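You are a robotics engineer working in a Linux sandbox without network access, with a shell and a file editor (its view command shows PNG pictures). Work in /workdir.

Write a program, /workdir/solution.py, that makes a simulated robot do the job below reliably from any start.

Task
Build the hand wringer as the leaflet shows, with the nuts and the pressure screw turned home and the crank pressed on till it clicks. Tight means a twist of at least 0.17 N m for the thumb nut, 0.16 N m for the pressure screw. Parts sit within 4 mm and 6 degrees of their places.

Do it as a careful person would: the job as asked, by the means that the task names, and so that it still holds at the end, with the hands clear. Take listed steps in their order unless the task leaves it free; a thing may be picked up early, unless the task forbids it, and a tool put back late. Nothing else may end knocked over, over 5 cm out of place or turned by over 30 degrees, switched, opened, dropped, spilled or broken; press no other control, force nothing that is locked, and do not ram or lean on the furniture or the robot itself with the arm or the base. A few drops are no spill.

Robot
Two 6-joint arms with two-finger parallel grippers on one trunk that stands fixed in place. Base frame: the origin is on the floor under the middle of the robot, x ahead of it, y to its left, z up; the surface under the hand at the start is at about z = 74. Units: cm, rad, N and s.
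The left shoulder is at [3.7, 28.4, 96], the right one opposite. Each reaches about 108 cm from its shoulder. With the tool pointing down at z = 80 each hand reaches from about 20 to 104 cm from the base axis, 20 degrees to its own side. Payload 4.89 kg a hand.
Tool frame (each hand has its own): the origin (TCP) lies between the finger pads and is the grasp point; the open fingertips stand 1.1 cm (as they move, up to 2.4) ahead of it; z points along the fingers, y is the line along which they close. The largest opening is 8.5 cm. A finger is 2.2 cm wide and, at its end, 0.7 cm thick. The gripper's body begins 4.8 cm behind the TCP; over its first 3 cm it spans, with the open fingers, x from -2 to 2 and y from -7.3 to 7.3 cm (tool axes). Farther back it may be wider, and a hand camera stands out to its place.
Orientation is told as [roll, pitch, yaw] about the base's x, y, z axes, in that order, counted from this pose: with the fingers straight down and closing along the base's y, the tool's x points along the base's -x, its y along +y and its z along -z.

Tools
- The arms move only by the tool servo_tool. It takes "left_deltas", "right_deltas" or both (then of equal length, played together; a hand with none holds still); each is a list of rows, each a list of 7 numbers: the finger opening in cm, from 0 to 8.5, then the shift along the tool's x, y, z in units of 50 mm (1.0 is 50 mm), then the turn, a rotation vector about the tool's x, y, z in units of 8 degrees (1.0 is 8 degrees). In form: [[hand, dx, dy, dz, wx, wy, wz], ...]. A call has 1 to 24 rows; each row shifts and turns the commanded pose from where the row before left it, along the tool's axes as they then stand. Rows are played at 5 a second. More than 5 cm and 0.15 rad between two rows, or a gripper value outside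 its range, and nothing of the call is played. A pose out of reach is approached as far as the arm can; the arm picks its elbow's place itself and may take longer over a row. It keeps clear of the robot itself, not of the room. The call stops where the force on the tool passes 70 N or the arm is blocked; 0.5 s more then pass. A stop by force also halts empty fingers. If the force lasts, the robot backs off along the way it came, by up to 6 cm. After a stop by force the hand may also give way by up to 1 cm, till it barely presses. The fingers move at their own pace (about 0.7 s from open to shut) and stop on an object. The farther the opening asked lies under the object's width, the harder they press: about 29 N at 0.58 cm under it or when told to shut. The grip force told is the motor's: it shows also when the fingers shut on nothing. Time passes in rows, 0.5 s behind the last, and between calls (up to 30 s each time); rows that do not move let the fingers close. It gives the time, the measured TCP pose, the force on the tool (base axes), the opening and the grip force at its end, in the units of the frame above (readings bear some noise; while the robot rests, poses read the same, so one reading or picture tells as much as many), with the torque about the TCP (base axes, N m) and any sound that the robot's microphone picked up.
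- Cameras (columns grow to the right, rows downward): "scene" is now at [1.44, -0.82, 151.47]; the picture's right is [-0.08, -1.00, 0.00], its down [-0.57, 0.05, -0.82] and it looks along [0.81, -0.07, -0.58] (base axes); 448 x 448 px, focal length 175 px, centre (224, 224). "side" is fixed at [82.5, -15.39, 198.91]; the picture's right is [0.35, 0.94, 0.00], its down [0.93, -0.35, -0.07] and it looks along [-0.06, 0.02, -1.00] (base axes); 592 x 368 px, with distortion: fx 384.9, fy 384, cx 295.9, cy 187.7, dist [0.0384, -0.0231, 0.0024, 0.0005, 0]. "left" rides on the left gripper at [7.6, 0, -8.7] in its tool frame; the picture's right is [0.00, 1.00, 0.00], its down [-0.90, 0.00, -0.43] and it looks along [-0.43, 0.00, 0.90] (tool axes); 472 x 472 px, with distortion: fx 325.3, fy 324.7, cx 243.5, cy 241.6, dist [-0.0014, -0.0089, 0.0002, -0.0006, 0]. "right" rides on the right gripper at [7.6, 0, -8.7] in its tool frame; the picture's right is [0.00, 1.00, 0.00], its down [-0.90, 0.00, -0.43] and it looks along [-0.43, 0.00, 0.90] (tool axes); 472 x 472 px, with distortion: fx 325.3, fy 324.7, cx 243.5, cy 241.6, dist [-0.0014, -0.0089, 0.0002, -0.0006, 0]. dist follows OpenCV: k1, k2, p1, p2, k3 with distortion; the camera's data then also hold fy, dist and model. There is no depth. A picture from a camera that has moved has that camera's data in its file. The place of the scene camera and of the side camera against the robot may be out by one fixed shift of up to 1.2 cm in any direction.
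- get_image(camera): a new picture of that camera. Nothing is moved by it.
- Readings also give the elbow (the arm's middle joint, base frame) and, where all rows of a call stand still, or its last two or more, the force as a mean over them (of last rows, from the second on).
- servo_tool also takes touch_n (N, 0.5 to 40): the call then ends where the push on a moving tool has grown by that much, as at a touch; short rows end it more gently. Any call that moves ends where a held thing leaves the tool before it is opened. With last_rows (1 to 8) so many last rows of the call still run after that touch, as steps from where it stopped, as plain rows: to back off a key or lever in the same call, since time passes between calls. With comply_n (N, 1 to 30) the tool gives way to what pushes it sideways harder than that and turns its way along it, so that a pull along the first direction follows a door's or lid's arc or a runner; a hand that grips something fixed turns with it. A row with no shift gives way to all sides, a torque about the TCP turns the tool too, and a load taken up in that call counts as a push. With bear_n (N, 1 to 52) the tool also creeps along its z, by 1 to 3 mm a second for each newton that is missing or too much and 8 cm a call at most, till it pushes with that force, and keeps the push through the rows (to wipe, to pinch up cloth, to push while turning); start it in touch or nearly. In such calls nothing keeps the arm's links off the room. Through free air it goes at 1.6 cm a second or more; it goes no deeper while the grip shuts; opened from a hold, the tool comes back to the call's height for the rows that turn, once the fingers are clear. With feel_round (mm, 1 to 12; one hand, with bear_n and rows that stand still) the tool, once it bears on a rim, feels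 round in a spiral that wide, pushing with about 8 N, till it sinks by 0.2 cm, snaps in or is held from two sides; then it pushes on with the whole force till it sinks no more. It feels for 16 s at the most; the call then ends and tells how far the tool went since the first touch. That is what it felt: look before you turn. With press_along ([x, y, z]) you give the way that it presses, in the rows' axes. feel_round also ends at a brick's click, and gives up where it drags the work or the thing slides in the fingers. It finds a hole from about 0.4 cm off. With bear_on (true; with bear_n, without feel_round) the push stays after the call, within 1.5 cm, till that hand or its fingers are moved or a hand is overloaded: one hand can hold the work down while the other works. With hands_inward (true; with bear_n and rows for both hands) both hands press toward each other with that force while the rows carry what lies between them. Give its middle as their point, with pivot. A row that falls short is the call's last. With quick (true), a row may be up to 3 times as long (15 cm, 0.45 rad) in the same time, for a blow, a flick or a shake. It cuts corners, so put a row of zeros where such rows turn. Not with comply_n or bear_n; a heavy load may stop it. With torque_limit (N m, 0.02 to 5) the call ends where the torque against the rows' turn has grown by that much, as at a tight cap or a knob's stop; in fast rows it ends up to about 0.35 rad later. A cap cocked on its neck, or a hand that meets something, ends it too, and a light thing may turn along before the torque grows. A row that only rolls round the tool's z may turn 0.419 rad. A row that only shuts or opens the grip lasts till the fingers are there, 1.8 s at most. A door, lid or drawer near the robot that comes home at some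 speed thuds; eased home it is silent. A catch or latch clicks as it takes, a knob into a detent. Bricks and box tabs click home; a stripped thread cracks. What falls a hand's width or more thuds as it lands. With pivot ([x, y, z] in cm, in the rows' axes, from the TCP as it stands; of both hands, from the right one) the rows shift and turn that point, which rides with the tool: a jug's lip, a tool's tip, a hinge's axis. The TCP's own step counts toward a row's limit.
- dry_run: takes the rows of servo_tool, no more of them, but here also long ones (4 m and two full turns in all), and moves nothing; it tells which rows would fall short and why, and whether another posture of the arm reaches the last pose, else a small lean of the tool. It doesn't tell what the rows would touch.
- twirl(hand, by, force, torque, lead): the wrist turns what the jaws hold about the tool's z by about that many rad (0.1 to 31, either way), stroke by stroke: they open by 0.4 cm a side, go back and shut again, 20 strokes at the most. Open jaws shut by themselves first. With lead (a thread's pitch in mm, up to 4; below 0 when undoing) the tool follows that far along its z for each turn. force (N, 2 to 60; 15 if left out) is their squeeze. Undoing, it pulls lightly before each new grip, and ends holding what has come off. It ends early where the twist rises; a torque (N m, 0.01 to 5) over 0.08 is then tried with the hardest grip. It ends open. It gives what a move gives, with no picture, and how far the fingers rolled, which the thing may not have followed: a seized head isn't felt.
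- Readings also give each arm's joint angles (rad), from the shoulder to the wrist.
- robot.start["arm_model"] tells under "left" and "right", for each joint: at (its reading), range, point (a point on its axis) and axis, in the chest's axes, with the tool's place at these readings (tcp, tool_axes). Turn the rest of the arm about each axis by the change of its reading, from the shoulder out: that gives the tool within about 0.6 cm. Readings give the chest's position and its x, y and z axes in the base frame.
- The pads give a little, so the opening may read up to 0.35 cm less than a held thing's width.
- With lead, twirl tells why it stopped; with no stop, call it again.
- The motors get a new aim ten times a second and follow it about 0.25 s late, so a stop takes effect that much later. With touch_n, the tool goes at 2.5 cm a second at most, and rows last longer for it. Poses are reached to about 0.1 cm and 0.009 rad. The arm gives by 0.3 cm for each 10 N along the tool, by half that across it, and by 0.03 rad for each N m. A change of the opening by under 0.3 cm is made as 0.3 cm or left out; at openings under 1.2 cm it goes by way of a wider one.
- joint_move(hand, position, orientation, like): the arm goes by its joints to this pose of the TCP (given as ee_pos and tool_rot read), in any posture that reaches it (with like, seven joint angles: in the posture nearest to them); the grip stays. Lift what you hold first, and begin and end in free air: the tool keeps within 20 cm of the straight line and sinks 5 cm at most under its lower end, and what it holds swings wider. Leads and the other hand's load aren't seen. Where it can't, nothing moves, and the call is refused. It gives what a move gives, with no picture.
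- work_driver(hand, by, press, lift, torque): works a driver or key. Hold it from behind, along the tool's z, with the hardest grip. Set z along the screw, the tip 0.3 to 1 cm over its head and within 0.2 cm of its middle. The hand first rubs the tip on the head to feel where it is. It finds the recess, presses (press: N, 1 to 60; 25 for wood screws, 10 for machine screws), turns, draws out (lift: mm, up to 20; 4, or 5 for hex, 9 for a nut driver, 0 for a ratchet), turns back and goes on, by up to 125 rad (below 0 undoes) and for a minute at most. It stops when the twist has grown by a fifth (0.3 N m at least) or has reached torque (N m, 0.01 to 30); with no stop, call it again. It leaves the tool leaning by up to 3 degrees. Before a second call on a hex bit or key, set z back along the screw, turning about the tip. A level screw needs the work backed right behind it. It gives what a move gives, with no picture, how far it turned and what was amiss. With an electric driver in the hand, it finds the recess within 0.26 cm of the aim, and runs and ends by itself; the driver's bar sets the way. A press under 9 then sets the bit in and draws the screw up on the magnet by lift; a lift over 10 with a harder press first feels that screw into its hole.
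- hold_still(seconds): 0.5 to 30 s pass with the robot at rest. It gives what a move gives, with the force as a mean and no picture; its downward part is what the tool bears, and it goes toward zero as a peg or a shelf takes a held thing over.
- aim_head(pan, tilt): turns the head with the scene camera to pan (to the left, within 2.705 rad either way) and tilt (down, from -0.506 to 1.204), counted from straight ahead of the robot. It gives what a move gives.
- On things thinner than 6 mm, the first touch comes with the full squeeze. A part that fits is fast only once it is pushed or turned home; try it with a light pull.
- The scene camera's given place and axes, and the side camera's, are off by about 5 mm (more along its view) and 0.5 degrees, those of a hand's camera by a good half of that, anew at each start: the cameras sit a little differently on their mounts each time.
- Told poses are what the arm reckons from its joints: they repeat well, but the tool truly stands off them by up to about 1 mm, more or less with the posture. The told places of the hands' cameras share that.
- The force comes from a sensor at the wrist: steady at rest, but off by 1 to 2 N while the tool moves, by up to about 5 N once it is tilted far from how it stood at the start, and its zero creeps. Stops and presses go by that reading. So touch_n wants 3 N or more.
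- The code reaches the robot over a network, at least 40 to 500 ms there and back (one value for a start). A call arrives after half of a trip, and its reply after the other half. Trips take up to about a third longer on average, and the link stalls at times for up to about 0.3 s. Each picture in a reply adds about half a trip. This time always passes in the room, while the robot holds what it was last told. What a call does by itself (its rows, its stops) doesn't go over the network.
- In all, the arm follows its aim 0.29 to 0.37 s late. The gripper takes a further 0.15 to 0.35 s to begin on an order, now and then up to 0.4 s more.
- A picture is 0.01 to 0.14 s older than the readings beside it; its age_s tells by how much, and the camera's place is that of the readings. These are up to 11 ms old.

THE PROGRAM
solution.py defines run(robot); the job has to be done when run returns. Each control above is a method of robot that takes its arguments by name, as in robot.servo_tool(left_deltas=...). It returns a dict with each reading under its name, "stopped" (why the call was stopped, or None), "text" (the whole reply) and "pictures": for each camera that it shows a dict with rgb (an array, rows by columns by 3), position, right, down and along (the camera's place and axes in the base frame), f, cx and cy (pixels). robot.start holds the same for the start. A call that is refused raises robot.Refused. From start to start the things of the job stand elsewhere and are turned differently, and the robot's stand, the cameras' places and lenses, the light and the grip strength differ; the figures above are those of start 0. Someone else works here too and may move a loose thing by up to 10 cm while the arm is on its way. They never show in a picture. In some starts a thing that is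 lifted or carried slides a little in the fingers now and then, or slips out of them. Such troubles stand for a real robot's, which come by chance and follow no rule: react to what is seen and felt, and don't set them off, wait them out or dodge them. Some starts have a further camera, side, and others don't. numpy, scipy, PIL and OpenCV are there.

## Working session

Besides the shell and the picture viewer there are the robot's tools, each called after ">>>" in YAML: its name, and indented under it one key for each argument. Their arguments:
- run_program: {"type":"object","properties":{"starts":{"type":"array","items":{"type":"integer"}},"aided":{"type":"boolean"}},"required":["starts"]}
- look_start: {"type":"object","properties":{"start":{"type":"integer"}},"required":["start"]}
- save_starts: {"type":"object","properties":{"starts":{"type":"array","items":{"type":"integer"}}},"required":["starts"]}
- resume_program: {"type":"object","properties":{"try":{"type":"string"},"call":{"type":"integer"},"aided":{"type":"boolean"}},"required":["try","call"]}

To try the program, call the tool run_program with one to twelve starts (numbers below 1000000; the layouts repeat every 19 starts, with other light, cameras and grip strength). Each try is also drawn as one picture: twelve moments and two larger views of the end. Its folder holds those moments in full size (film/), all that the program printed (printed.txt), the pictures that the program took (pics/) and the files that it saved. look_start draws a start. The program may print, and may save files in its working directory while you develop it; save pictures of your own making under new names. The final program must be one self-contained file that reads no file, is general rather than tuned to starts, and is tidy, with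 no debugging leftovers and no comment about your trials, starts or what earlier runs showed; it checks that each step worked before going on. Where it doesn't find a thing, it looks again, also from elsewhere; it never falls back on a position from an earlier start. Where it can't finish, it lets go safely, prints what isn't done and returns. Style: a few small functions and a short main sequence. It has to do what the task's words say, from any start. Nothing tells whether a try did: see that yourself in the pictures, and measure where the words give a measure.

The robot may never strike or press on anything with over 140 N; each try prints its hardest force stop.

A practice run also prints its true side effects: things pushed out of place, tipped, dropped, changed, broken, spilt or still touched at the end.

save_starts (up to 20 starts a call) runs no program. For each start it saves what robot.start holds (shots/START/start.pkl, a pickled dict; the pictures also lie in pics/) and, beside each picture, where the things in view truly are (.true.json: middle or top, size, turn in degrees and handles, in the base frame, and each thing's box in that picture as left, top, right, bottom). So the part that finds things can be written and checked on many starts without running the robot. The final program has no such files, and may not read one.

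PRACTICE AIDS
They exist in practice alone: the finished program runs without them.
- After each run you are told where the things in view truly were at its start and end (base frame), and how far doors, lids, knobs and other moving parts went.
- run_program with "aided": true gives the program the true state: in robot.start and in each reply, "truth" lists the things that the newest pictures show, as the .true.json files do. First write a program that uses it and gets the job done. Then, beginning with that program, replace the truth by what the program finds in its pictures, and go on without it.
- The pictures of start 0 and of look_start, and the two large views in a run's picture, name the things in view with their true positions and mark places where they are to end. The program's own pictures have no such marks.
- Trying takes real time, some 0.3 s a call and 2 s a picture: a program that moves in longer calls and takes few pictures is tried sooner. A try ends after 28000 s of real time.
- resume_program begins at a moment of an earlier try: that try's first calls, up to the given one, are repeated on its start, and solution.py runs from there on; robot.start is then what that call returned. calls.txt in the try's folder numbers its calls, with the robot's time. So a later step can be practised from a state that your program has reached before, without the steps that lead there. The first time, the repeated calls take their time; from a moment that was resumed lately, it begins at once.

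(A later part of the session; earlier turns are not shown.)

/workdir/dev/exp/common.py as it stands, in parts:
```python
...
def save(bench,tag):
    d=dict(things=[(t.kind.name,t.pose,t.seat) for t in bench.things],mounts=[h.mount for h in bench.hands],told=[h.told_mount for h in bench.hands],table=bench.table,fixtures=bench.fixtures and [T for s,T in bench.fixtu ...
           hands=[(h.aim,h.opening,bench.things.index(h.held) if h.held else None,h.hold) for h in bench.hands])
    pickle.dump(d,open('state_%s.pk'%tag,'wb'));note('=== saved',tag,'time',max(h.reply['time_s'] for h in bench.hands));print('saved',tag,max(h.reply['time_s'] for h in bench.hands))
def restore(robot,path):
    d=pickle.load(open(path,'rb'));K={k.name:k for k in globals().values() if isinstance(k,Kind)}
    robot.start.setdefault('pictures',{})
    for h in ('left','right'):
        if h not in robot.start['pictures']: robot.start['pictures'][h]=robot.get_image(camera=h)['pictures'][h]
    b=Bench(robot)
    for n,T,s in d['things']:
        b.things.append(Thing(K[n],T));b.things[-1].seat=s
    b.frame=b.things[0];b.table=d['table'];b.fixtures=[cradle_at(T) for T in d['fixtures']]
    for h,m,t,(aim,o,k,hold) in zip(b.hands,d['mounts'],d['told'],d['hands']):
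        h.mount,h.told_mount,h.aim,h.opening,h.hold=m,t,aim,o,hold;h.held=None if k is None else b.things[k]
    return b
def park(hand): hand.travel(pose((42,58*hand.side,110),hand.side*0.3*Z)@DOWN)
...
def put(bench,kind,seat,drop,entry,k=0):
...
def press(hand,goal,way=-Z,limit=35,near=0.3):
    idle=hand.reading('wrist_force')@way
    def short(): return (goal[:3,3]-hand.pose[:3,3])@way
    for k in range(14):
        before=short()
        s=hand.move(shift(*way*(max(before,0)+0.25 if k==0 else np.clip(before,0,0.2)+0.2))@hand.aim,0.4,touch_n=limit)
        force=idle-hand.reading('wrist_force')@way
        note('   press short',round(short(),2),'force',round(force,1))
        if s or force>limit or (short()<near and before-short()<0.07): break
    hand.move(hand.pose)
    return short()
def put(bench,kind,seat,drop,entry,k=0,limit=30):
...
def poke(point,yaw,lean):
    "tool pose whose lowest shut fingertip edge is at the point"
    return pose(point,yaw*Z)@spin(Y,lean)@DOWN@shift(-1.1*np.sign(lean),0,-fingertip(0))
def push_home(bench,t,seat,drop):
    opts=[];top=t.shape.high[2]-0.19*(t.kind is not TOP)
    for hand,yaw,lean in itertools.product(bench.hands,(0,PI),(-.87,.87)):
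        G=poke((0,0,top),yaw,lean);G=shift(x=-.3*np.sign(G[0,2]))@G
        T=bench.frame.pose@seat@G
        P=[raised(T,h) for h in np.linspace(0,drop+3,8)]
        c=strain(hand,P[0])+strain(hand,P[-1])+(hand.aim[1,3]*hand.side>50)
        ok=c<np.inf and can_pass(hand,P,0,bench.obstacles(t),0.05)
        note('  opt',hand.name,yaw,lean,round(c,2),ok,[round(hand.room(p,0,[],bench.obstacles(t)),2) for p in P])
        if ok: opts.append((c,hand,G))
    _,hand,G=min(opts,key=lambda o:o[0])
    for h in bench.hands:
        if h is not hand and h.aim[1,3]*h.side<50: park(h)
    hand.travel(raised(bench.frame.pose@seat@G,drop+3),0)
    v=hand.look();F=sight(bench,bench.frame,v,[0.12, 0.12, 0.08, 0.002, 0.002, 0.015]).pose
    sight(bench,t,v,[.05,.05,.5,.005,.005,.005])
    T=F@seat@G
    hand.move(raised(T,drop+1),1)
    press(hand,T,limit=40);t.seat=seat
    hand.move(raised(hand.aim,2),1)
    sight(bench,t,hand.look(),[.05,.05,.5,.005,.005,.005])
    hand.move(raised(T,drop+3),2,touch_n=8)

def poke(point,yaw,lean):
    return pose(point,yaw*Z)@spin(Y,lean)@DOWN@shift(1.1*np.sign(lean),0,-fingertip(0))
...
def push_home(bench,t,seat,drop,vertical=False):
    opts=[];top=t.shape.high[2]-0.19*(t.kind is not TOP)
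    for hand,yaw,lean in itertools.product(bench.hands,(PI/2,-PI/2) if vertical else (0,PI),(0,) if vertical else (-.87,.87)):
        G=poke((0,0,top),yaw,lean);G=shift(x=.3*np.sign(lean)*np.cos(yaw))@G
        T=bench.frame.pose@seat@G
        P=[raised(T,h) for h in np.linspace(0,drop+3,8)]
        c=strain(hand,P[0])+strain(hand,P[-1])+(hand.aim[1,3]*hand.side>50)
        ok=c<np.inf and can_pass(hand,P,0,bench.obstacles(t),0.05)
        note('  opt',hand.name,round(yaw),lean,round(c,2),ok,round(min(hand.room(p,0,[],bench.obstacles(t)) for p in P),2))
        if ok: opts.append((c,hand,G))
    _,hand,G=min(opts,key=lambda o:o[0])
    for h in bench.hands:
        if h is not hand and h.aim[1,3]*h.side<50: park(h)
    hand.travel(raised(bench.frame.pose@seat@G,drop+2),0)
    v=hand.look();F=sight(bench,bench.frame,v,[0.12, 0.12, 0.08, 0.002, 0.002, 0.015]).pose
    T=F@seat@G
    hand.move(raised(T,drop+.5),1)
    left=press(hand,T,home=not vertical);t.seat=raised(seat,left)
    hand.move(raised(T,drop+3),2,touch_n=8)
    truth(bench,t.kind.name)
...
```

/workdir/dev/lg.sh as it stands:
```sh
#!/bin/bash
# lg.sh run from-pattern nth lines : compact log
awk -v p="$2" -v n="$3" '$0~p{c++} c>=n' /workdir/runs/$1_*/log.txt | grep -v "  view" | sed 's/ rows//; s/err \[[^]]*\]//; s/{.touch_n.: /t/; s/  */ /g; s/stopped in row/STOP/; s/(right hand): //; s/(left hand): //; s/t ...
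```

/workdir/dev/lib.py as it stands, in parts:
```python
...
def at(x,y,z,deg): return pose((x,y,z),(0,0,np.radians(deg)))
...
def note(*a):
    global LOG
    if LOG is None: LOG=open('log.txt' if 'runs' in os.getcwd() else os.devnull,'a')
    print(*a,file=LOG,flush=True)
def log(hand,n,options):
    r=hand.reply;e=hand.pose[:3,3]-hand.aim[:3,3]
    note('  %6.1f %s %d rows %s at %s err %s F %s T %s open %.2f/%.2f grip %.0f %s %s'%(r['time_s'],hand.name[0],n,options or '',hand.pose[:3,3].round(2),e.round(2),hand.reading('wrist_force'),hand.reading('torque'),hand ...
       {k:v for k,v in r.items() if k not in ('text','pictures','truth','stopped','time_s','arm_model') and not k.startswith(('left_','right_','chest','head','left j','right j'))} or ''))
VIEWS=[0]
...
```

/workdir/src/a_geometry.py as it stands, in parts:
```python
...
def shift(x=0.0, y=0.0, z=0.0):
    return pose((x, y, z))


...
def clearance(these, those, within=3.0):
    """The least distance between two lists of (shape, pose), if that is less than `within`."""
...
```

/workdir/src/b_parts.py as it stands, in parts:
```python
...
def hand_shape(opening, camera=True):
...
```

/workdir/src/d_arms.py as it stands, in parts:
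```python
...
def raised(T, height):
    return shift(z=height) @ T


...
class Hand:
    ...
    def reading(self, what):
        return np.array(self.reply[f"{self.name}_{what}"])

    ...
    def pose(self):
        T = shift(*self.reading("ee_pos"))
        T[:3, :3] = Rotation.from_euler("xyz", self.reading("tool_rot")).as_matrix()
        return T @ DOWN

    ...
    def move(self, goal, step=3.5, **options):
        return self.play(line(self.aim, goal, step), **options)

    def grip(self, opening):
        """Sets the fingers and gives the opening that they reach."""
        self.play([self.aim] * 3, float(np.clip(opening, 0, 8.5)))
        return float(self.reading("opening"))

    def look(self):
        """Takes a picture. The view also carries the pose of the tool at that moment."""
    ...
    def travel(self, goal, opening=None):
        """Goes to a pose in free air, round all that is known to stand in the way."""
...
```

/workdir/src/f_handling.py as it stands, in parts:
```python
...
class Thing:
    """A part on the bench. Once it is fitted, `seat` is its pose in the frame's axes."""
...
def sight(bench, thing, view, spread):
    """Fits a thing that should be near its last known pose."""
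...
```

>>> resume_program:
  try: "runs/009_start1"
  call: 128
  aided: true

```text
start 1: the program ran to its end; ended at 285 s after 18 calls; force stops 0; side effects: none; picture: runs/014_start1/film.png
truly, at the start (base frame, cm): wringer frame middle [68.6, 2.4, 84.9], turned -88.0 degrees; drip pan middle [48.8, -28.8, 74.9], turned 6.0 degrees; bronze bearing middle [46.5, 15.3, 74.9], turned -83.0 degrees; bronze bearing middle [43.5, -18.8, 74.9], turned -106.0 degrees; middle bearing middle [50.5, -10.5, 75.9], turned -165.0 degrees; middle bearing middle [49.5, 9.3, 75.9], turned -81.0 degrees; top bearing middle [42.2, 4.1, 75.1], turned -89.0 degrees; top bearing middle [43.4, -11.9, 75.1], turned -109.0 degrees; drive roller middle [59.1, 22.0, 76.7], turned 90.0 degrees; top roller middle [57.8, 29.0, 76.7], turned -90.0 degrees; leaf spring middle [59.7, 54.5, 75.6], turned 139.0 degrees; thrust cup middle [83.4, -35.8, 74.7], turned 169.0 degrees; top bridge middle [57.2, 38.8, 75.0], turned 1.0 degrees; feed board middle [56.9, -36.7, 74.5], turned -1.0 degrees; feed board middle [64.4, -49.0, 74.5], turned 4.0 degrees; thumb nut middle [39.7, 14.5, 74.7], turned -106.0 degrees
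truly, at the end (base frame, cm): wringer frame middle [68.6, 2.4, 84.9], turned -88.0 degrees; drip pan middle [68.7, 2.4, 76.5], turned 92.0 degrees; bronze bearing middle [68.3, 13.6, 81.9], turned -88.0 degrees; bronze bearing middle [69.0, -8.8, 81.9], turned -88.0 degrees; middle bearing middle [69.0, -8.9, 94.5], turned 92.0 degrees; middle bearing middle [49.5, 9.3, 75.9], turned -81.0 degrees; top bearing middle [42.2, 4.1, 75.1], turned -89.0 degrees; top bearing middle [43.4, -11.9, 75.1], turned -109.0 degrees; drive roller middle [68.5, 1.1, 82.8], turned 2.0 degrees; top roller middle [57.8, 29.0, 76.7], turned -90.0 degrees; leaf spring middle [59.7, 54.5, 75.6], turned 139.0 degrees; thrust cup middle [83.4, -35.8, 74.7], turned 169.0 degrees; top bridge middle [57.2, 38.8, 75.0], turned 1.0 degrees; feed board middle [56.9, -36.7, 74.5], turned -1.0 degrees; feed board middle [64.4, -49.0, 74.5], turned 4.0 degrees; thumb nut middle [39.7, 14.5, 74.7], turned -106.0 degrees
Traceback (most recent call last):
  File "solution.py", line 7, in run
    f(b,*a);save(b,str(n+4))
    ~^^^^^^
  File "<string>", line 158, in bearing
  File "<string>", line 143, in push_home
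ValueError: min() iterable argument is empty
```

```bash
cd /workdir; grep -E "=====|TRUTH|press short|stop |opt|sight (leaf|thrust|bridge|top roller)" runs/014_start1/log.txt | grep -v "inf False" | sed 's/  */ /g' | cut -c1-130 | awk '/press short/{n++; if(n%2==0 && $3>1) next} {print}' | head -150
```

```text
===== middle bearing
stop True at [-0.01 0.02 0.07]
 opt left 0 0 2.34 False -0.46
 opt left 3 0 1.41 False -0.46
 opt right 0 0 0.13 False -0.46
 opt right 3 0 0.46 False -0.46
```

```bash
cd /workdir && sed -i 's/itertools.product(bench.hands,(0,PI),(0,) if vertical else (-.87,.87))/itertools.product(bench.hands,(PI\/2,-PI\/2) if vertical else (0,PI),(0,) if vertical else (-.87,.87))/' dev/exp/common.py && grep -c "PI/2,-PI/2" dev/exp/common.py
```

```text
1
```

>>> resume_program:
  try: "runs/009_start1"
  call: 128
  aided: true

```text
start 1: the program ran to its end; ended at 302 s after 31 calls; force stops 0; side effects: none; picture: runs/015_start1/film.png
truly, at the start (base frame, cm): wringer frame middle [68.6, 2.4, 84.9], turned -88.0 degrees; drip pan middle [48.8, -28.8, 74.9], turned 6.0 degrees; bronze bearing middle [46.5, 15.3, 74.9], turned -83.0 degrees; bronze bearing middle [43.5, -18.8, 74.9], turned -106.0 degrees; middle bearing middle [50.5, -10.5, 75.9], turned -165.0 degrees; middle bearing middle [49.5, 9.3, 75.9], turned -81.0 degrees; top bearing middle [42.2, 4.1, 75.1], turned -89.0 degrees; top bearing middle [43.4, -11.9, 75.1], turned -109.0 degrees; drive roller middle [59.1, 22.0, 76.7], turned 90.0 degrees; top roller middle [57.8, 29.0, 76.7], turned -90.0 degrees; leaf spring middle [59.7, 54.5, 75.6], turned 139.0 degrees; thrust cup middle [83.4, -35.8, 74.7], turned 169.0 degrees; top bridge middle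 [57.2, 38.8, 75.0], turned 1.0 degrees; feed board middle [56.9, -36.7, 74.5], turned -1.0 degrees; feed board middle [64.4, -49.0, 74.5], turned 4.0 degrees; thumb nut middle [39.7, 14.5, 74.7], turned -106.0 degrees
truly, at the end (base frame, cm): wringer frame middle [68.6, 2.4, 84.9], turned -88.0 degrees; drip pan middle [68.7, 2.4, 76.5], turned 92.0 degrees; bronze bearing middle [68.3, 13.6, 81.9], turned -88.0 degrees; bronze bearing middle [69.0, -8.8, 81.9], turned -88.0 degrees; middle bearing middle [69.0, -8.8, 90.1], turned 91.0 degrees; middle bearing middle [49.5, 9.3, 75.9], turned -81.0 degrees; top bearing middle [42.2, 4.1, 75.1], turned -89.0 degrees; top bearing middle [43.4, -11.9, 75.1], turned -109.0 degrees; drive roller middle [68.5, 1.1, 82.8], turned 2.0 degrees; top roller middle [57.8, 29.0, 76.7], turned -90.0 degrees; leaf spring middle [59.7, 54.5, 75.6], turned 139.0 degrees; thrust cup middle [83.4, -35.8, 74.7], turned 169.0 degrees; top bridge middle [57.2, 38.8, 75.0], turned 1.0 degrees; feed board middle [56.9, -36.7, 74.5], turned -1.0 degrees; feed board middle [64.4, -49.0, 74.5], turned 4.0 degrees; thumb nut middle [39.7, 14.5, 74.7], turned -106.0 degrees
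Traceback (most recent call last):
  File "solution.py", line 7, in run
    f(b,*a);save(b,str(n+4))
    ~^^^^^^
  File "<string>", line 159, in bearing
  File "<string>", line 143, in push_home
ValueError: min() iterable argument is empty
```

```bash
cd /workdir; grep -E "=====|TRUTH|press short|stop |opt|sight (leaf|thrust|bridge|top roller)" runs/015_start1/log.txt | grep -v "False" | sed 's/  */ /g' | cut -c1-130 | awk '/press short/{n++; if(n%3!=0 && $3>1) next} {print}' | head -150
```

```text
===== middle bearing
stop True at [0.01 0.02 0.1 ]
 opt left 2 0 3.36 True 0.25
 opt left -2 0 1.36 True 0.25
 opt right 2 0 2.64 True 0.25
 opt right -2 0 0.03 True 0.25
 press short 3.26 force [-3.9 -0.5 27.8]
 press short 0.27 force [-4. -1.7 28.4]
TRUTH [([69.0, -8.8, 90.1], 91.0, 0), ([49.5, 9.3, 75.9], -81.0, 0)]
```

```bash
cd /workdir && cat > dev/t7.py <<'EOF'
exec(open('/workdir/dev/exp/common.py').read())
F=[(FRAME.shape,np.eye(4))]
for kind,z,obs in (BRONZE,6.9,F),(MIDDLE,8.7,F+[(DRIVE_ROLLER.shape,shift(z=8.7))]),(TOP,12.5,F+[(DRIVE_ROLLER.shape,shift(z=8.7)),(TOP_ROLLER.shape,shift(z=12.5))]):
  top=kind.shape.high[2]-0.19*(kind is not TOP)
  for yaw,sg in (0,1),(PI,-1):
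    for lean in .7,.8,.87,1.0,1.1:
        print(kind.name,round(yaw),lean,[round(min(clearance([(hand_shape(0.),shift(11.2+off,0,z+h)@poke((0,0,top),yaw,sg*lean))],obs) for h in np.linspace(0,10,8)),2) for off in (0,.3,.6,.9,1.2)])
EOF
python3 dev/t7.py | sed 's/np.float64//g'
```

```text
bronze bearing 0 0.7 [(-0.77), (-0.65), (-0.49), (-0.33), (-0.2)]
bronze bearing 0 0.8 [(-0.62), (-0.45), (-0.33), (-0.2), (-0.07)]
bronze bearing 0 0.87 [(-0.45), (-0.34), (-0.23), (-0.1), (0.03)]
bronze bearing 0 1.0 [(-0.31), (-0.19), (-0.05), (0.09), (0.21)]
bronze bearing 0 1.1 [(-0.18), (-0.05), (0.08), (0.21), (0.34)]
bronze bearing 3 0.7 [(-0.77), (-0.65), (-0.49), (-0.33), (-0.2)]
bronze bearing 3 0.8 [(-0.62), (-0.45), (-0.33), (-0.2), (-0.07)]
bronze bearing 3 0.87 [(-0.45), (-0.34), (-0.23), (-0.1), (0.03)]
bronze bearing 3 1.0 [(-0.31), (-0.19), (-0.05), (0.09), (0.21)]
bronze bearing 3 1.1 [(-0.18), (-0.05), (0.08), (0.21), (0.34)]
middle bearing 0 0.7 [(-0.76), (-0.65), (-0.43), (-0.33), (-0.21)]
middle bearing 0 0.8 [(-0.56), (-0.42), (-0.33), (-0.19), (-0.07)]
middle bearing 0 0.87 [(-0.47), (-0.36), (-0.23), (-0.1), (0.07)]
middle bearing 0 1.0 [(-0.31), (-0.19), (-0.03), (0.13), (0.25)]
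middle bearing 0 1.1 [(-0.12), (0.01), (0.14), (0.25), (0.38)]
middle bearing 3 0.7 [(-0.76), (-0.65), (-0.43), (-0.33), (-0.21)]
middle bearing 3 0.8 [(-0.56), (-0.42), (-0.33), (-0.19), (-0.07)]
middle bearing 3 0.87 [(-0.47), (-0.36), (-0.23), (-0.1), (0.07)]
middle bearing 3 1.0 [(-0.31), (-0.19), (-0.03), (0.13), (0.25)]
middle bearing 3 1.1 [(-0.12), (0.01), (0.14), (0.25), (0.38)]
top bearing 0 0.7 [(-0.77), (-0.6), (-0.41), (-0.33), (-0.21)]
top bearing 0 0.8 [(-0.56), (-0.41), (-0.33), (-0.2), (-0.02)]
top bearing 0 0.87 [(-0.46), (-0.35), (-0.24), (-0.1), (0.14)]
top bearing 0 1.0 [(-0.29), (-0.12), (0.02), (0.17), (0.25)]
top bearing 0 1.1 [(-0.11), (0.02), (0.15), (0.25), (0.38)]
top bearing 3 0.7 [(-0.77), (-0.6), (-0.41), (-0.33), (-0.21)]
top bearing 3 0.8 [(-0.56), (-0.41), (-0.33), (-0.2), (-0.02)]
top bearing 3 0.87 [(-0.46), (-0.35), (-0.24), (-0.1), (0.14)]
top bearing 3 1.0 [(-0.29), (-0.12), (0.02), (0.17), (0.25)]
top bearing 3 1.1 [(-0.11), (0.02), (0.15), (0.25), (0.38)]
```

```bash
cd /workdir && sed -i 's/else (-.87,.87))/else (-1.0,1.0))/; s/G=shift(x=.3\*np.sign(lean)\*np.cos(yaw))@G/G=shift(x=.9*np.sign(lean)*np.cos(yaw))@G/; s/can_pass(hand,P,0,bench.obstacles(t),0.05)/can_pass(hand,P,0,bench.obstacles(t),0.0)/' dev/exp/common.py && grep -n "shift(x=.9" dev/exp/common.py | wc -l
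```

```text
1
```

>>> resume_program:
  try: "runs/009_start1"
  call: 128
  aided: true

```text
start 1: the program ran to its end; ended at 728 s after 269 calls; force stops 0; side effects: none; picture: runs/016_start1/film.png
truly, at the start (base frame, cm): wringer frame middle [68.6, 2.4, 84.9], turned -88.0 degrees; drip pan middle [48.8, -28.8, 74.9], turned 6.0 degrees; bronze bearing middle [46.5, 15.3, 74.9], turned -83.0 degrees; bronze bearing middle [43.5, -18.8, 74.9], turned -106.0 degrees; middle bearing middle [50.5, -10.5, 75.9], turned -165.0 degrees; middle bearing middle [49.5, 9.3, 75.9], turned -81.0 degrees; top bearing middle [42.2, 4.1, 75.1], turned -89.0 degrees; top bearing middle [43.4, -11.9, 75.1], turned -109.0 degrees; drive roller middle [59.1, 22.0, 76.7], turned 90.0 degrees; top roller middle [57.8, 29.0, 76.7], turned -90.0 degrees; leaf spring middle [59.7, 54.5, 75.6], turned 139.0 degrees; thrust cup middle [83.4, -35.8, 74.7], turned 169.0 degrees; top bridge middle [57.2, 38.8, 75.0], turned 1.0 degrees; feed board middle [56.9, -36.7, 74.5], turned -1.0 degrees; feed board middle [64.4, -49.0, 74.5], turned 4.0 degrees; thumb nut middle [39.7, 14.5, 74.7], turned -106.0 degrees
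truly, at the end (base frame, cm): wringer frame middle [68.6, 2.4, 84.9], turned -88.0 degrees; drip pan middle [68.7, 2.4, 76.5], turned 92.0 degrees; middle bearing middle [69.0, -8.8, 84.8], turned 92.0 degrees; top bearing middle [68.3, 13.6, 87.8], turned -88.0 degrees; top bearing middle [69.0, -8.8, 87.8], turned -88.0 degrees; drive roller middle [68.5, 1.1, 82.8], turned 2.0 degrees; top roller middle [68.7, 2.5, 86.7], turned -178.0 degrees; leaf spring middle [68.6, 2.4, 90.1], turned 92.0 degrees; thrust cup middle [68.6, 2.3, 91.8], turned -159.0 degrees; top bridge middle [68.5, 2.4, 94.2], turned -88.0 degrees; feed board middle [56.9, -36.7, 74.5], turned -1.0 degrees; feed board middle [64.4, -49.0, 74.5], turned 4.0 degrees; thumb nut middle [39.7, 14.5, 74.7], turned -106.0 degrees; thumb nut middle [40.9, 29.1, 74.7], turned 142.0 degrees; thumb nut middle [55.6, 2.6, 74.7], turned -42.0 degrees; thumb nut middle [52.0, -2.8, 74.7], turned 17.0 degrees
saved 4 330.8
saved 5 408.1
saved 6 453.5
saved 7 525.9
saved 8 597.2
saved 9 643.6
saved 10 687.1
saved 11 726.8
```

```bash
cd /workdir; grep -E "=====|TRUTH|press short|stop |opt|sight (leaf|thrust|bridge|top roller)" runs/016_start1/log.txt | grep -v "False" | sed 's/  */ /g' | cut -c1-130 | awk '/press short/{n++; if(n%3!=0 && $3>1) next} {print}' | head -150
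```

```text
===== middle bearing
stop True at [0.03 0.05 0.06]
 opt left 2 0 3.36 True 0.25
 opt left -2 0 1.36 True 0.25
 opt right 2 0 2.64 True 0.25
 opt right -2 0 0.03 True 0.25
 press short 3.42 force [-4.7 -2. 28.2]
 press short 0.33 force [-4.5 -2.2 29. ]
 press short 0.03 force [-5.4 -2.8 28.1]
TRUTH [([69.0, -8.8, 89.9], 92.0, 0), ([49.5, 9.3, 75.9], -81.0, 0)]
 opt right 0 -1.0 0.19 True 0.12
 opt right 3 1.0 0.14 True 0.12
 press short 4.79 force [-1. -2.8 21.3]
 press short 2.36 force [-3.2 -1.7 33.7]
 press short 0.32 force [-3.5 -1.8 33.3]
 press short -0.03 force [-1.2 -1.1 33.1]
 press short -0.32 force [-3.3 -1.9 34.1]
 press short -0.36 force [-5.4 -2. 41.2]
TRUTH [([69.0, -8.8, 84.8], 92.0, 2), ([49.5, 9.3, 75.9], -81.0, 0)]
===== middle bearing
stop True at [-0. -0. 0.08]
 opt left 2 0 0.03 True 0.25
 opt left -2 0 2.65 True 0.25
 opt right 2 0 2.06 True 0.25
 opt right -2 0 4.07 True 0.25
 press short 4.61 force [-4.7 1.7 14.5]
 press short 1.94 force [-4.1 2. 20.3]
 press short 0.93 force [-4.1 2. 21.1]
 press short -0.01 force [-5.9 1.5 21.9]
TRUTH [([69.0, -8.8, 84.8], 92.0, 2), ([68.3, 13.6, 89.9], -88.0, 0)]
 opt left 0 -1.0 0.27 True 0.12
 opt left 3 1.0 0.14 True 0.12
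 press short 4.97 force [0.5 0. 0.7]
 press short 2.93 force [-6.3 2.4 23.3]
 press short 0.89 force [-5.5 2.2 22.2]
 press short 0.05 force [-6.5 1.8 23.6]
 press short -0.26 force [-5.7 2.2 23.8]
 press short -0.28 force [-4.3 1.7 29.6]
TRUTH [([69.0, -8.8, 84.8], 92.0, 2), ([68.3, 13.6, 84.8], -88.0, 2)]
===== top roller
sight top roller [-0.047 -0.036 0.008 0. 0. -0. ] 0.61 158 [57.75 29.02 76.68] [ 0. 0. -0.]
stop True at [0.02 0. 0.3 ]
 press short 0.29 force [ 2.2 -0.7 6. ]
 press short 0.29 force [-1.6 0.4 11.8]
sight top roller [0.17 0.156 0.533 0.043 0.001 0.001] 0.49 155 [68.72 2.56 87.03] [ 0. 2.5 -88.2]
TRUTH [([68.7, 2.5, 86.7], -178.0, 90)]
===== top bearing
stop True at [ 0.07 0.08 -0.12]
 opt left 2 0 1.27 True 0.35
 opt left -2 0 3.27 True 0.35
 opt right 2 0 0.03 True 0.35
 opt right -2 0 2.64 True 0.35
 press short 2.45 force [-7.8 -2.5 24.6]
 press short 0.41 force [-7.1 -0.2 25.1]
 press short 0.04 force [-7.2 -2.4 25.4]
TRUTH [([42.2, 4.1, 75.1], -89.0, 0), ([69.0, -8.8, 91.0], -88.0, 0)]
 opt left 3 1.0 1.85 True 0.14
 opt right 0 1.0 0.14 True 0.14
 opt right 3 -1.0 0.19 True 0.14
 opt right 3 1.0 1.01 True 0.14
 press short 2.15 force [-6.5 -2.7 31.4]
 press short 0.11 force [-6.7 -2.7 30.8]
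 press short 0.09 force [-8.8 -3. 38.5]
TRUTH [([42.2, 4.1, 75.1], -89.0, 0), ([69.0, -8.8, 87.8], -88.0, 3)]
===== top bearing
stop True at [ 0.02 -0.04 -0.15]
 opt left 2 0 0.03 True 0.35
 opt left -2 0 2.65 True 0.35
 opt right 2 0 1.98 True 0.35
 opt right -2 0 3.99 True 0.35
 press short 1.11 force [-1.5 0.5 18.1]
 press short 0.09 force [-0.9 0.9 17.5]
TRUTH [([68.3, 13.6, 91.1], -88.0, 0), ([69.0, -8.8, 87.8], -88.0, 3)]
 opt left 0 -1.0 0.27 True 0.14
 opt left 0 1.0 0.24 True 0.14
 opt left 3 1.0 0.14 True 0.14
 opt right 0 1.0 1.87 True 0.14
 press short 2.65 force [-5.2 1.4 22.1]
 press short 0.65 force [-2.1 1.1 22.6]
 press short 0.17 force [-2.9 0.6 24.3]
 press short 0.15 force [-5.2 0.3 32.6]
TRUTH [([68.4, 13.6, 87.8], -88.0, 3), ([69.0, -8.8, 87.8], -88.0, 3)]
===== leaf spring
sight leaf spring [-0.018 0.027 -0.012 0.001 0.001 0. ] 0.59 182 [59.64 54.58 73.99] [-0.000e+00 -1.000e-01 1.393e+02]
stop True at [-0.01 0.04 0.32]
 press short 0.32 force [-1.2 1. 6.5]
 press short 0.31 force [-1.9 1.4 12.1]
sight leaf spring [-0.015 0.058 0.213 -0.002 -0.009 0.003] 0.55 187 [68.53 2.46 88.41] [-0.5 0.1 91.9]
TRUTH [([68.5, 2.4, 90.1], 92.0, 0)]
===== thrust cup
sight thrust cup [-0.069 -0.043 -0.009 -0. -0. -0.001] 0.59 34 [ 83.31 -35.74 73.99] [-0. -0. -0.1]
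stop True at [0.01 0.02 0.18]
 press short 0.18 force [-0.4 -1.4 4.6]
 press short 0.16 force [-1.7 -2.2 10.2]
sight thrust cup [ 0.062 0.041 -0.004 -0. 0.005 0. ] 0.65 36 [68.61 2.44 90.8 ] [ 0.1 0.2 31.7]
TRUTH [([68.6, 2.3, 91.8], -159.0, 0)]
===== bridge
sight bridge [-0.062 -0.024 -0.002 0. 0.001 -0.001] 0.58 238 [57.12 38.77 74. ] [0. 0.1 0.6]
stop True at [ 0.04 -0.02 0.08]
 press short 0.07 force [-1. 0.1 8.6]
sight bridge [-0.011 0.057 0.013 0.006 0.005 -0.003] 0.49 261 [68.54 2.46 93.21] [ -0.3 0.4 -88.5]
TRUTH []
```

```bash
cd /workdir
tail -1 runs/016_start1/calls.txt; cat > solution.py <<'EOF'
exec(open('/workdir/dev/exp/common.py').read())
def nuts(h):
    return [(o['centre'],o['yaw'],o['tilt']) for o in h.robot.get_image(camera=h.name)['truth'] if o['name']=='thumb nut' and o['centre'][2]>80]
def run(robot):
    b=restore(robot,'/workdir/runs/016_start1/state_11.pk')
    b.things+=[Thing(NUT,at(40.9,29.1,74,0)),Thing(NUT,at(52.0,-2.8,74,0))]
    try:
        t,h,T,seat=put(b,NUT,shift(11.2,2.45,21.8),0,1.5)
        print(h.pose[:3,3]-T[:3,3],nuts(h))
        for k in range(4):
            h.move(raised(h.aim,-.1));print((h.pose[:3,3]-T[:3,3]).round(2),h.reading('wrist_force'),nuts(h))
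            if h.reading('wrist_force')[2]>3: break
        for k in range(8):
            h.reply=r=robot.twirl(hand=h.name,by=6.28,lead=2.5,torque=.25)
            print(r['text'][:900] if k==0 else r['text'][:350].replace('\n',' '));print({k:v for k,v in r.items() if k not in ('text','pictures','truth','arm_model') and not k.startswith(('left_','right_','chest','head'))})
            print((h.pose[:3,3]-T[:3,3]).round(2),h.reading('tool_rot'),h.reading('opening'),nuts(h))
            if r['stopped']: break
    except Exception:
        traceback.print_exc(file=sys.stdout)
EOF
```

```text
397 727.6 s get_image
```

>>> resume_program:
  try: "runs/016_start1"
  call: 397
  aided: true

```text
start 1: the program ran to its end; ended at 973 s after 39 calls; force stops 0; side effects: none; picture: runs/017_start1/film.png
truly, at the start (base frame, cm): wringer frame middle [68.6, 2.4, 84.9], turned -88.0 degrees; drip pan middle [48.8, -28.8, 74.9], turned 6.0 degrees; bronze bearing middle [46.5, 15.3, 74.9], turned -83.0 degrees; bronze bearing middle [43.5, -18.8, 74.9], turned -106.0 degrees; middle bearing middle [50.5, -10.5, 75.9], turned -165.0 degrees; middle bearing middle [49.5, 9.3, 75.9], turned -81.0 degrees; top bearing middle [42.2, 4.1, 75.1], turned -89.0 degrees; top bearing middle [43.4, -11.9, 75.1], turned -109.0 degrees; drive roller middle [59.1, 22.0, 76.7], turned 90.0 degrees; top roller middle [57.8, 29.0, 76.7], turned -90.0 degrees; leaf spring middle [59.7, 54.5, 75.6], turned 139.0 degrees; thrust cup middle [83.4, -35.8, 74.7], turned 169.0 degrees; top bridge middle [57.2, 38.8, 75.0], turned 1.0 degrees; feed board middle [56.9, -36.7, 74.5], turned -1.0 degrees; feed board middle [64.4, -49.0, 74.5], turned 4.0 degrees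; thumb nut middle [39.7, 14.5, 74.7], turned -106.0 degrees
truly, at the end (base frame, cm): wringer frame middle [68.6, 2.4, 84.9], turned -88.0 degrees; drip pan middle [68.7, 2.4, 76.5], turned 92.0 degrees; bronze bearing middle [69.0, -8.8, 81.9], turned -88.0 degrees; middle bearing middle [69.0, -8.8, 84.8], turned 92.0 degrees; top bearing middle [68.3, 13.6, 87.8], turned -88.0 degrees; top bearing middle [69.0, -8.8, 87.8], turned -88.0 degrees; drive roller middle [68.5, 1.1, 82.8], turned 2.0 degrees; top roller middle [68.6, 2.5, 86.7], turned -178.0 degrees; leaf spring middle [68.5, 2.4, 90.1], turned 92.0 degrees; thrust cup middle [68.6, 2.3, 91.8], turned -159.0 degrees; top bridge middle [68.6, 2.4, 94.2], turned -88.0 degrees; feed board middle [56.9, -36.7, 74.5], turned -1.0 degrees; feed board middle [64.4, -49.0, 74.5], turned 4.0 degrees; thumb nut middle [39.7, 14.5, 74.7], turned -106.0 degrees; thumb nut middle [40.9, 29.1, 74.7], turned 142.0 degrees; thumb nut middle [71.4, -8.7, 95.1], turned 129.0 degrees
eft_tool_rot: [-0.004, -0.002, 0.304] left_wrist_force: [-0.3, 0.1, -0.5] left_mean force: [-0.25, 0.31, -0.4] left_torque: [-0.01, -0.04, 0.01] left_opening: 8.48 left_grasp_force: 0.0 left_joint angles: [-0.77, -0.295, 0.0, 1.93, 1.635, 1.567, -0.466] left_elbow: [-2.39, 32.89, 136.71] right_ee_pos
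{'stopped': None, 'time_s': 855.8, 'fingers rolled': 6.283, 'strokes': 4}
[-0.07  0.05 -1.12] [-0.011 -0.052  0.026] 3.72 [([71.4, -8.7, 95.5], -74.0, 0)]
time_s: 886.3 left_ee_pos: [41.8, 57.94, 109.9] left_tool_rot: [-0.004, -0.002, 0.304] left_wrist_force: [-0.1, 0.3, 0.0] left_mean force: [-0.21, 0.28, -0.3] left_torque: [-0.04, -0.01, 0.01] left_opening: 8.48 left_grasp_force: 0.2 left_joint angles: [-0.77, -0.295, 0.0, 1.93, 1.635, 1.567, -0.466] left_elbow: [-2.39, 32.89, 136.71] right_ee_pos:
{'stopped': None, 'time_s': 886.3, 'fingers rolled': 6.283, 'strokes': 4}
[-0.02  0.07 -1.19] [-0.019 -0.061  0.035] 3.72 [([71.4, -8.7, 95.4], -73.0, 0)]
time_s: 916.4 left_ee_pos: [41.8, 57.94, 109.9] left_tool_rot: [-0.004, -0.002, 0.304] left_wrist_force: [-0.9, 0.2, 0.2] left_mean force: [-0.69, 0.3, -0.08] left_torque: [-0.05, -0.11, 0.0] left_opening: 8.48 left_grasp_force: 0.0 left_joint angles: [-0.77, -0.295, 0.0, 1.93, 1.635, 1.567, -0.466] left_elbow: [-2.39, 32.89, 136.71] right_ee_pos: 
{'stopped': None, 'time_s': 916.4, 'fingers rolled': 6.283, 'strokes': 4}
[-0.06  0.09 -1.32] [-0.028 -0.059  0.035] 3.72 [([71.4, -8.7, 95.3], -74.0, 0)]
time_s: 946.1 left_ee_pos: [41.8, 57.94, 109.9] left_tool_rot: [-0.004, -0.002, 0.304] left_wrist_force: [-0.6, 0.1, -0.6] left_mean force: [-0.55, -0.15, -0.46] left_torque: [-0.03, -0.06, 0.01] left_opening: 8.48 left_grasp_force: 0.1 left_joint angles: [-0.77, -0.295, 0.0, 1.93, 1.635, 1.567, -0.466] left_elbow: [-2.39, 32.89, 136.71] right_ee_p
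{'stopped': None, 'time_s': 946.1, 'fingers rolled': 6.283, 'strokes': 4}
[-0.14  0.09 -1.47] [-0.028 -0.066  0.026] 3.72 [([71.4, -8.7, 95.2], -75.0, 0)]
time_s: 972.4 left_ee_pos: [41.8, 57.94, 109.9] left_tool_rot: [-0.004, -0.002, 0.304] left_wrist_force: [-0.8, -0.3, -0.7] left_mean force: [-0.61, -0.12, -0.31] left_torque: [0.02, -0.09, 0.01] left_opening: 8.48 left_grasp_force: 0.0 left_joint angles: [-0.77, -0.295, 0.0, 1.93, 1.635, 1.567, -0.466] left_elbow: [-2.39, 32.89, 136.71] right_ee_p
{'stopped': 'the twist at the wrist rose to the torque asked for', 'time_s': 972.4, 'fingers rolled': 2.478, 'strokes': 4}
[-0.11  0.06 -1.5 ] [-0.029 -0.056  0.373] 3.64 []
```

```bash
cd /workdir; cat runs/017_start1/printed.txt | cut -c1-420 | head -40; dev/lg.sh 017 "=====" 1 24
```

```text
[ 0.03593529 -0.03562974 -0.22821433] [([71.4, -8.8, 96.4], -71.0, 2)]
[ 0.03 -0.01 -0.33] [-0.4  0.8  0.5] [([71.4, -8.8, 96.3], -71.0, 2)]
[ 0.03  0.02 -0.44] [-0.8  1.   0.8] [([71.4, -8.8, 96.1], -71.0, 2)]
[ 0.02 -0.01 -0.55] [-0.3  0.4  0.3] [([71.4, -8.8, 96.0], -71.0, 2)]
[-0.01  0.02 -0.66] [-0.4  0.7  0.3] [([71.4, -8.8, 95.9], -71.0, 2)]
time_s: 795.4
left_ee_pos: [41.8, 57.94, 109.9]
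left_tool_rot: [-0.004, -0.002, 0.304]
left_wrist_force: [-0.7, 0.1, -0.6]
left_mean force: [-0.82, 0.28, -0.56]
left_torque: [-0.03, -0.11, 0.01]
left_opening: 8.48
left_grasp_force: 0.1
left_joint angles: [-0.77, -0.295, 0.0, 1.93, 1.635, 1.567, -0.466]
left_elbow: [-2.39, 32.89, 136.71]
right_ee_pos: [71.26, -8.69, 97.75]
right_tool_rot: [-0.003, -0.042, 0.031]
right_wrist_force: [0.0, -0.1, 0.1]
right_mean force: [0.07, -0.09, 0.13]
right_torque: [0.02, -0.02, 0.01]
right_opening: 3.72
right_grasp_force: 0.2
right_joint angles: [0.293, 0.579, 0.0, 1.251, 1.869, 1.585, 0.262]
right_elbow: [28.11, -34.59, 131.58]
chest position: [0.01, 0.01, 95.99]
chest axes: [[1.0, 0.0, 0.0], [0.0, 1.0, 0.0], [0.0, 0.0, 1.0]]
head pan, tilt: [0.073, 0.782]
fingers rolled: 6.283
strokes: 4
{'stopped': None, 'time_s': 795.4, 'fingers rolled': 6.283, 'strokes': 4}
[-0.04  0.02 -0.84] [-0.003 -0.042  0.031] 3.72 [([71.4, -8.7, 95.7], -73.0, 0)]
time_s: 825.8 left_ee_pos: [41.8, 57.94, 109.9] left_tool_rot: [-0.004, -0.002, 0.304] left_wrist_force: [-1.1, -0.3, 0.4] left_mean force: [-1.14, -0.46, 0.53] left_torque: [0.03, -0.15, 0.01] left_opening: 8.48 left_grasp_force: 0.1 left_joint angles: [-0.77, -0.295, 0.0, 1.93, 1.635, 1.567, -0.466] left_elbow: [-2.39, 32.89, 136.71] right_ee_pos
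{'stopped': None, 'time_s': 825.8, 'fingers rolled': 6.283, 'strokes': 4}
[-0.04  0.06 -0.97] [-0.012 -0.045  0.03 ] 3.72 [([71.4, -8.7, 95.6], -73.0, 0)]
time_s: 855.8 left_ee_pos: [41.8, 57.94, 109.9] left_tool_rot: [-0.004, -0.002, 0.304] left_wrist_force: [-0.3, 0.1, -0.5] left_mean force: [-0.25, 0.31, -0.4] left_torque: [-0.01, -0.04, 0.01] left_opening: 8.48 left_grasp_force: 0.0 left_joint angles: [-0.77, -0.295, 0.0, 1.93, 1.635, 1.567, -0.466] left_elbow: [-2.39, 32.89, 136.71] right_ee_pos
{'stopped': None, 'time_s': 855.8, 'fingers rolled': 6.283, 'strokes': 4}
[-0.07  0.05 -1.12] [-0.011 -0.052  0.026] 3.72 [([71.4, -8.7, 95.5], -74.0, 0)]
time_s: 886.3 left_ee_pos: [41.8, 57.94, 109.9] left_tool_rot: [-0.004, -0.002, 0.304] left_wrist_force: [-0.1, 0.3, 0.0] left_mean force: [-0.21, 0.28, -0.3] left_torque: [-0.04, -0.01, 0.01] left_opening: 8.48 left_grasp_force: 0.2 left_joint angles: [-0.77, -0.295, 0.0, 1.93, 1.635, 1.567, -0.466] left_elbow: [-2.39, 32.89, 136.71] right_ee_pos:
{'stopped': None, 'time_s': 886.3, 'fingers rolled': 6.283, 'strokes': 4}
[-0.02  0.07 -1.19] [-0.019 -0.061  0.035] 3.72 [([71.4, -8.7, 95.4], -73.0, 0)]
===== thumb nut
plan right 0 [-0. -0. 2.71] [-180. 0. -150.]
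 733.5 l 19 at [ 41.78 57.86 109.94] F [-1. 0.1 0.1] T [-0.04 -0.14 0.01] open 8.48/8.50 grip 0 
 738.5 r 21 at [55.39 2.66 82.35] F [ 0.4 -0.2 0.6] T [0.05 0.03 0.02] open 8.52/8.50 grip 0 
sight thumb nut [ 0.07 -0.031 -0.009 -0. 0. 0.006] 0.6 40 [55.5 2.56 73.99] [-0. 0. 0.3]
 742.1 r 2 at [55.56 2.61 79.72] F [ 0. -0.2 0.5] T [ 0.04 -0.02 0.03] open 3.88/3.84 grip 0 
 744.3 r 6 t6} at [55.57 2.62 76.76] F [ 0.2 -0.3 0.4] T [0.05 0. 0.04] open 3.88/3.84 grip 0 
 746.3 r 3 at [55.56 2.62 76.76] F [ 0. -0.1 0.5] T [ 0.02 -0.02 0.04] open 2.45/1.44 grip 28 
 748.0 r 4 at [55.5 2.58 80.74] F [-0.1 0.2 -0.3] T [-0.01 -0.02 0. ] open 2.45/1.44 grip 28 
 751.7 r 14 at [ 71.53 -8.63 101.53] F [-0.2 0.4 -0.1] T [-0.05 -0.03 0.03] open 2.45/1.44 grip 28 
held thumb nut [ 0.015 0.019 -0.015 -0.001 0.041 -0. ] 0.58 58
sight frame [-0.051 -0.075 -0.001 -0.003 0. -0.001] 0.55 202 [68.5 2.33 74. ] [ -0. -0.2 -88.4]
 754.6 r 1 at [ 71.32 -8.76 100.16] F [ 0.1 -0.1 0.3] T [0.03 0.01 0.01] open 2.45/1.44 grip 28 
 756.2 r 4 t4} at [71.32 -8.76 99.23] F [ 0.3 -0.1 -0.1] T [0.03 0.04 0.02] open 2.45/1.44 grip 28 
 758.7 r 8 t4} at [71.34 -8.75 98.36] F [-0.3 0.5 0.3] T [-0.02 -0.02 0.02] open 2.45/1.44 grip 28 
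stop False at [ 0.04 -0.04 -0.23]
 760.1 r 1 at [71.33 -8.72 98.26] F [-0.4 0.8 0.5] T [0.04 0.01 0.02] open 2.45/1.44 grip 28 
 761.6 r 1 at [71.33 -8.69 98.15] F [-0.8 1. 0.8] T [ 0.05 -0.01 0.04] open 2.45/1.44 grip 28 
 763.1 r 1 at [71.32 -8.72 98.04] F [-0.3 0.4 0.3] T [-0.03 -0.03 0.02] open 2.45/1.44 grip 28 
 764.5 r 1 at [71.29 -8.69 97.93] F [-0.4 0.7 0.3] T [0.01 0. 0.02] open 2.45/1.44 grip 28 
```

```bash
cd /workdir
cat >> dev/exp/common.py <<'EOF'
def nut(b,seat):
    IN_HAND[4]=.01
    t,h,T,seat=put(b,NUT,raised(seat,.7),0,2.2)
    rolled=0
    for k in range(3):
        h.reply=r=b.robot.twirl(hand=h.name,by=31,lead=1,torque=.25);rolled+=r['fingers rolled']
        note('twirl',r['stopped'],rolled,r['time_s'],(h.pose[:3,3]-T[:3,3]).round(2),h.reading('tool_rot'),h.reading('torque'))
        if r['stopped']: break
    h.aim=h.pose;h.opening=float(h.reading('opening'));h.held=None;t.seat=raised(seat,-.7)
    h.move(raised(h.aim,4),1);h.grip(8.5);sight(b,t,h.look(),[.1,.1,.3,.005,.005,.005])
    IN_HAND[4]=.04
EOF
cat > solution.py <<'EOF'
exec(open('/workdir/dev/exp/common.py').read())
def run(robot):
    b=restore(robot,'/workdir/runs/016_start1/state_11.pk')
    b.things+=[Thing(NUT,at(40.9,29.1,74,0)),Thing(NUT,at(52.0,-2.8,74,0))]
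    try:
        for x,y in (1,1),(-1,-1),(-1,1),(1,-1):
            nut(b,shift(11.2*x,2.45*y,20.4))
        h=b.hands[1];park(b.hands[0])
        h.travel(pose((57,-18,100))@DOWN,8.5);h.look()
        save(b,'12')
    except Exception:
        traceback.print_exc(file=sys.stdout)
EOF
```

```text
(no output)
```

>>> resume_program:
  try: "runs/016_start1"
  call: 397
  aided: true

```text
start 1: the program ran to its end; ended at 1526 s after 88 calls; force stops 0; side effects: none; picture: runs/018_start1/film.png
truly, at the start (base frame, cm): wringer frame middle [68.6, 2.4, 84.9], turned -88.0 degrees; drip pan middle [48.8, -28.8, 74.9], turned 6.0 degrees; bronze bearing middle [46.5, 15.3, 74.9], turned -83.0 degrees; bronze bearing middle [43.5, -18.8, 74.9], turned -106.0 degrees; middle bearing middle [50.5, -10.5, 75.9], turned -165.0 degrees; middle bearing middle [49.5, 9.3, 75.9], turned -81.0 degrees; top bearing middle [42.2, 4.1, 75.1], turned -89.0 degrees; top bearing middle [43.4, -11.9, 75.1], turned -109.0 degrees; drive roller middle [59.1, 22.0, 76.7], turned 90.0 degrees; top roller middle [57.8, 29.0, 76.7], turned -90.0 degrees; leaf spring middle [59.7, 54.5, 75.6], turned 139.0 degrees; thrust cup middle [83.4, -35.8, 74.7], turned 169.0 degrees; top bridge middle [57.2, 38.8, 75.0], turned 1.0 degrees; feed board middle [56.9, -36.7, 74.5], turned -1.0 degrees; feed board middle [64.4, -49.0, 74.5], turned 4.0 degrees; thumb nut middle [39.7, 14.5, 74.7], turned -106.0 degrees
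truly, at the end (base frame, cm): wringer frame middle [68.6, 2.4, 84.9], turned -88.0 degrees; drip pan middle [68.7, 2.4, 76.5], turned 92.0 degrees; bronze bearing middle [69.0, -8.8, 81.9], turned -88.0 degrees; middle bearing middle [69.0, -8.8, 84.7], turned 92.0 degrees; top bearing middle [69.0, -8.8, 87.8], turned -88.0 degrees; drive roller middle [68.5, 1.1, 82.8], turned 2.0 degrees; top roller middle [68.6, 2.5, 86.6], turned -178.0 degrees; leaf spring middle [68.5, 2.4, 90.0], turned 92.0 degrees; thrust cup middle [68.6, 2.3, 91.7], turned -159.0 degrees; top bridge middle [68.5, 2.4, 94.2], turned -88.0 degrees; feed board middle [56.9, -36.7, 74.5], turned -1.0 degrees; feed board middle [64.4, -49.0, 74.5], turned 4.0 degrees; thumb nut middle [65.9, 13.5, 95.1], turned -118.0 degrees; thumb nut middle [70.8, 13.6, 95.1], turned 124.0 degrees; thumb nut middle [71.4, -8.7, 95.1], turned -91.0 degrees; thumb nut middle [66.5, -8.9, 95.1], turned -1.0 degrees
saved 12 1525.3
```

```bash
cd /workdir; grep -E "=====|twirl|stop |sight thumb|held" runs/018_start1/log.txt | sed 's/  */ /g' | cut -c1-190; tail -1 runs/018_start1/calls.txt; ls runs/018_start1/pics | tail -2
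```

```text
===== thumb nut
sight thumb nut [ 0.052 -0.013 -0.008 -0. 0. -0.003] 0.6 40 [55.48 2.58 73.99] [-0. 0. -0.2]
held thumb nut [-0.049 0.018 0.071 -0. 0.004 0. ] 0.58 58
stop True at [ 0.02 0.06 -0.23]
twirl None 18.151 823.6 [-0. 0.03 -0.49] [ 0.009 -0.012 -2.428] [0.07 0.01 0.01]
twirl None 33.859 886.8 [ 0.09 0.07 -0.68] [-0.005 -0.014 -2.426] [0.05 0. 0.01]
twirl the twist at the wrist rose to the torque asked for 37.856 922.2 [ 0.08 0.08 -0.67] [0. 0.014 0.742] [ 0.07 -0.02 0. ]
sight thumb nut [-0.007 0.017 -0.086 -0.001 0. -0. ] 0.61 44 [71.32 -8.71 94.31] [ -0. -0. -28.3]
===== thumb nut
sight thumb nut [-0.003 -0.027 -0.006 0. 0. -0.003] 0.59 42 [39.71 14.5 73.99] [ 0. 0. -0.2]
held thumb nut [ 0.046 0.083 0.032 0. 0.008 -0. ] 0.61 52
stop True at [ 0.02 -0.03 -0.04]
twirl None 18.151 1022.1 [-0.01 -0.05 -0.32] [-2.000e-03 -1.400e-02 -2.949e+00] [-0.04 -0.1 -0.01]
twirl None 33.859 1086.0 [ 0.02 -0.06 -0.56] [-0.014 -0.01 -2.953] [-0.04 -0.09 0. ]
twirl the twist at the wrist rose to the torque asked for 37.856 1121.6 [ 0.04 -0.04 -0.63] [0.005 0.007 0.256] [-0.04 -0.1 -0.01]
sight thumb nut [ 0.012 -0.025 0.144 0. 0. 0. ] 0.65 46 [65.78 13.5 94.54] [0. 0. 1.7]
===== thumb nut
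sight thumb nut [ 0.008 -0.016 -0.004 -0. 0. 0.003] 0.62 41 [40.91 29.08 74. ] [-0. 0. 0.2]
held thumb nut [-0.004 -0.035 0.001 0.003 0.004 -0. ] 0.48 62
stop True at [ 0. -0.01 -0.16]
twirl None 18.675 1219.3 [-0.07 -0.01 -0.39] [ 0.004 0.005 -2.929] [ 0.01 -0.15 -0.01]
twirl None 34.383 1282.1 [-0.04 0.05 -0.6 ] [ 0.012 -0.005 -2.941] [ 0.02 -0.17 0. ]
twirl the twist at the wrist rose to the torque asked for 37.559000000000005 1317.0 [ 0.03 0.03 -0.62] [-0.007 0.002 -0.211] [ 0.03 -0.13 0. ]
sight thumb nut [ 0.042 0.021 0.036 -0. 0. 0. ] 0.58 45 [70.71 13.69 94.44] [-0. 0. 1.7]
===== thumb nut
sight thumb nut [ 0.023 -0.022 -0.003 0. 0. 0.004] 0.59 41 [52.02 -2.82 74. ] [0. 0. 0.2]
held thumb nut [ 0.012 -0.027 -0.008 0. 0.005 -0. ] 0.51 50
stop True at [ 0.05 -0.03 -0.13]
twirl None 18.326 1412.0 [-0.01 0.01 -0.37] [ 0.014 0.009 -3.101] [ 0.01 -0.11 0.01]
twirl None 34.034 1475.0 [ 0.03 -0.06 -0.54] [ 9.000e-03 -3.000e-03 -3.101e+00] [ 0.01 -0.17 -0.01]
twirl the twist at the wrist rose to the torque asked for 37.577 1509.7 [ 0. 0.03 -0.59] [-0.007 -0.01 -0.82 ] [ 0.01 -0.08 -0.01]
sight thumb nut [ 0.018 0.079 0.149 -0.001 -0. -0. ] 0.52 46 [66.45 -8.79 94.55] [-0.1 0. 1.7]
485 1525.6 s get_image
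549_right.json
549_right.png
```

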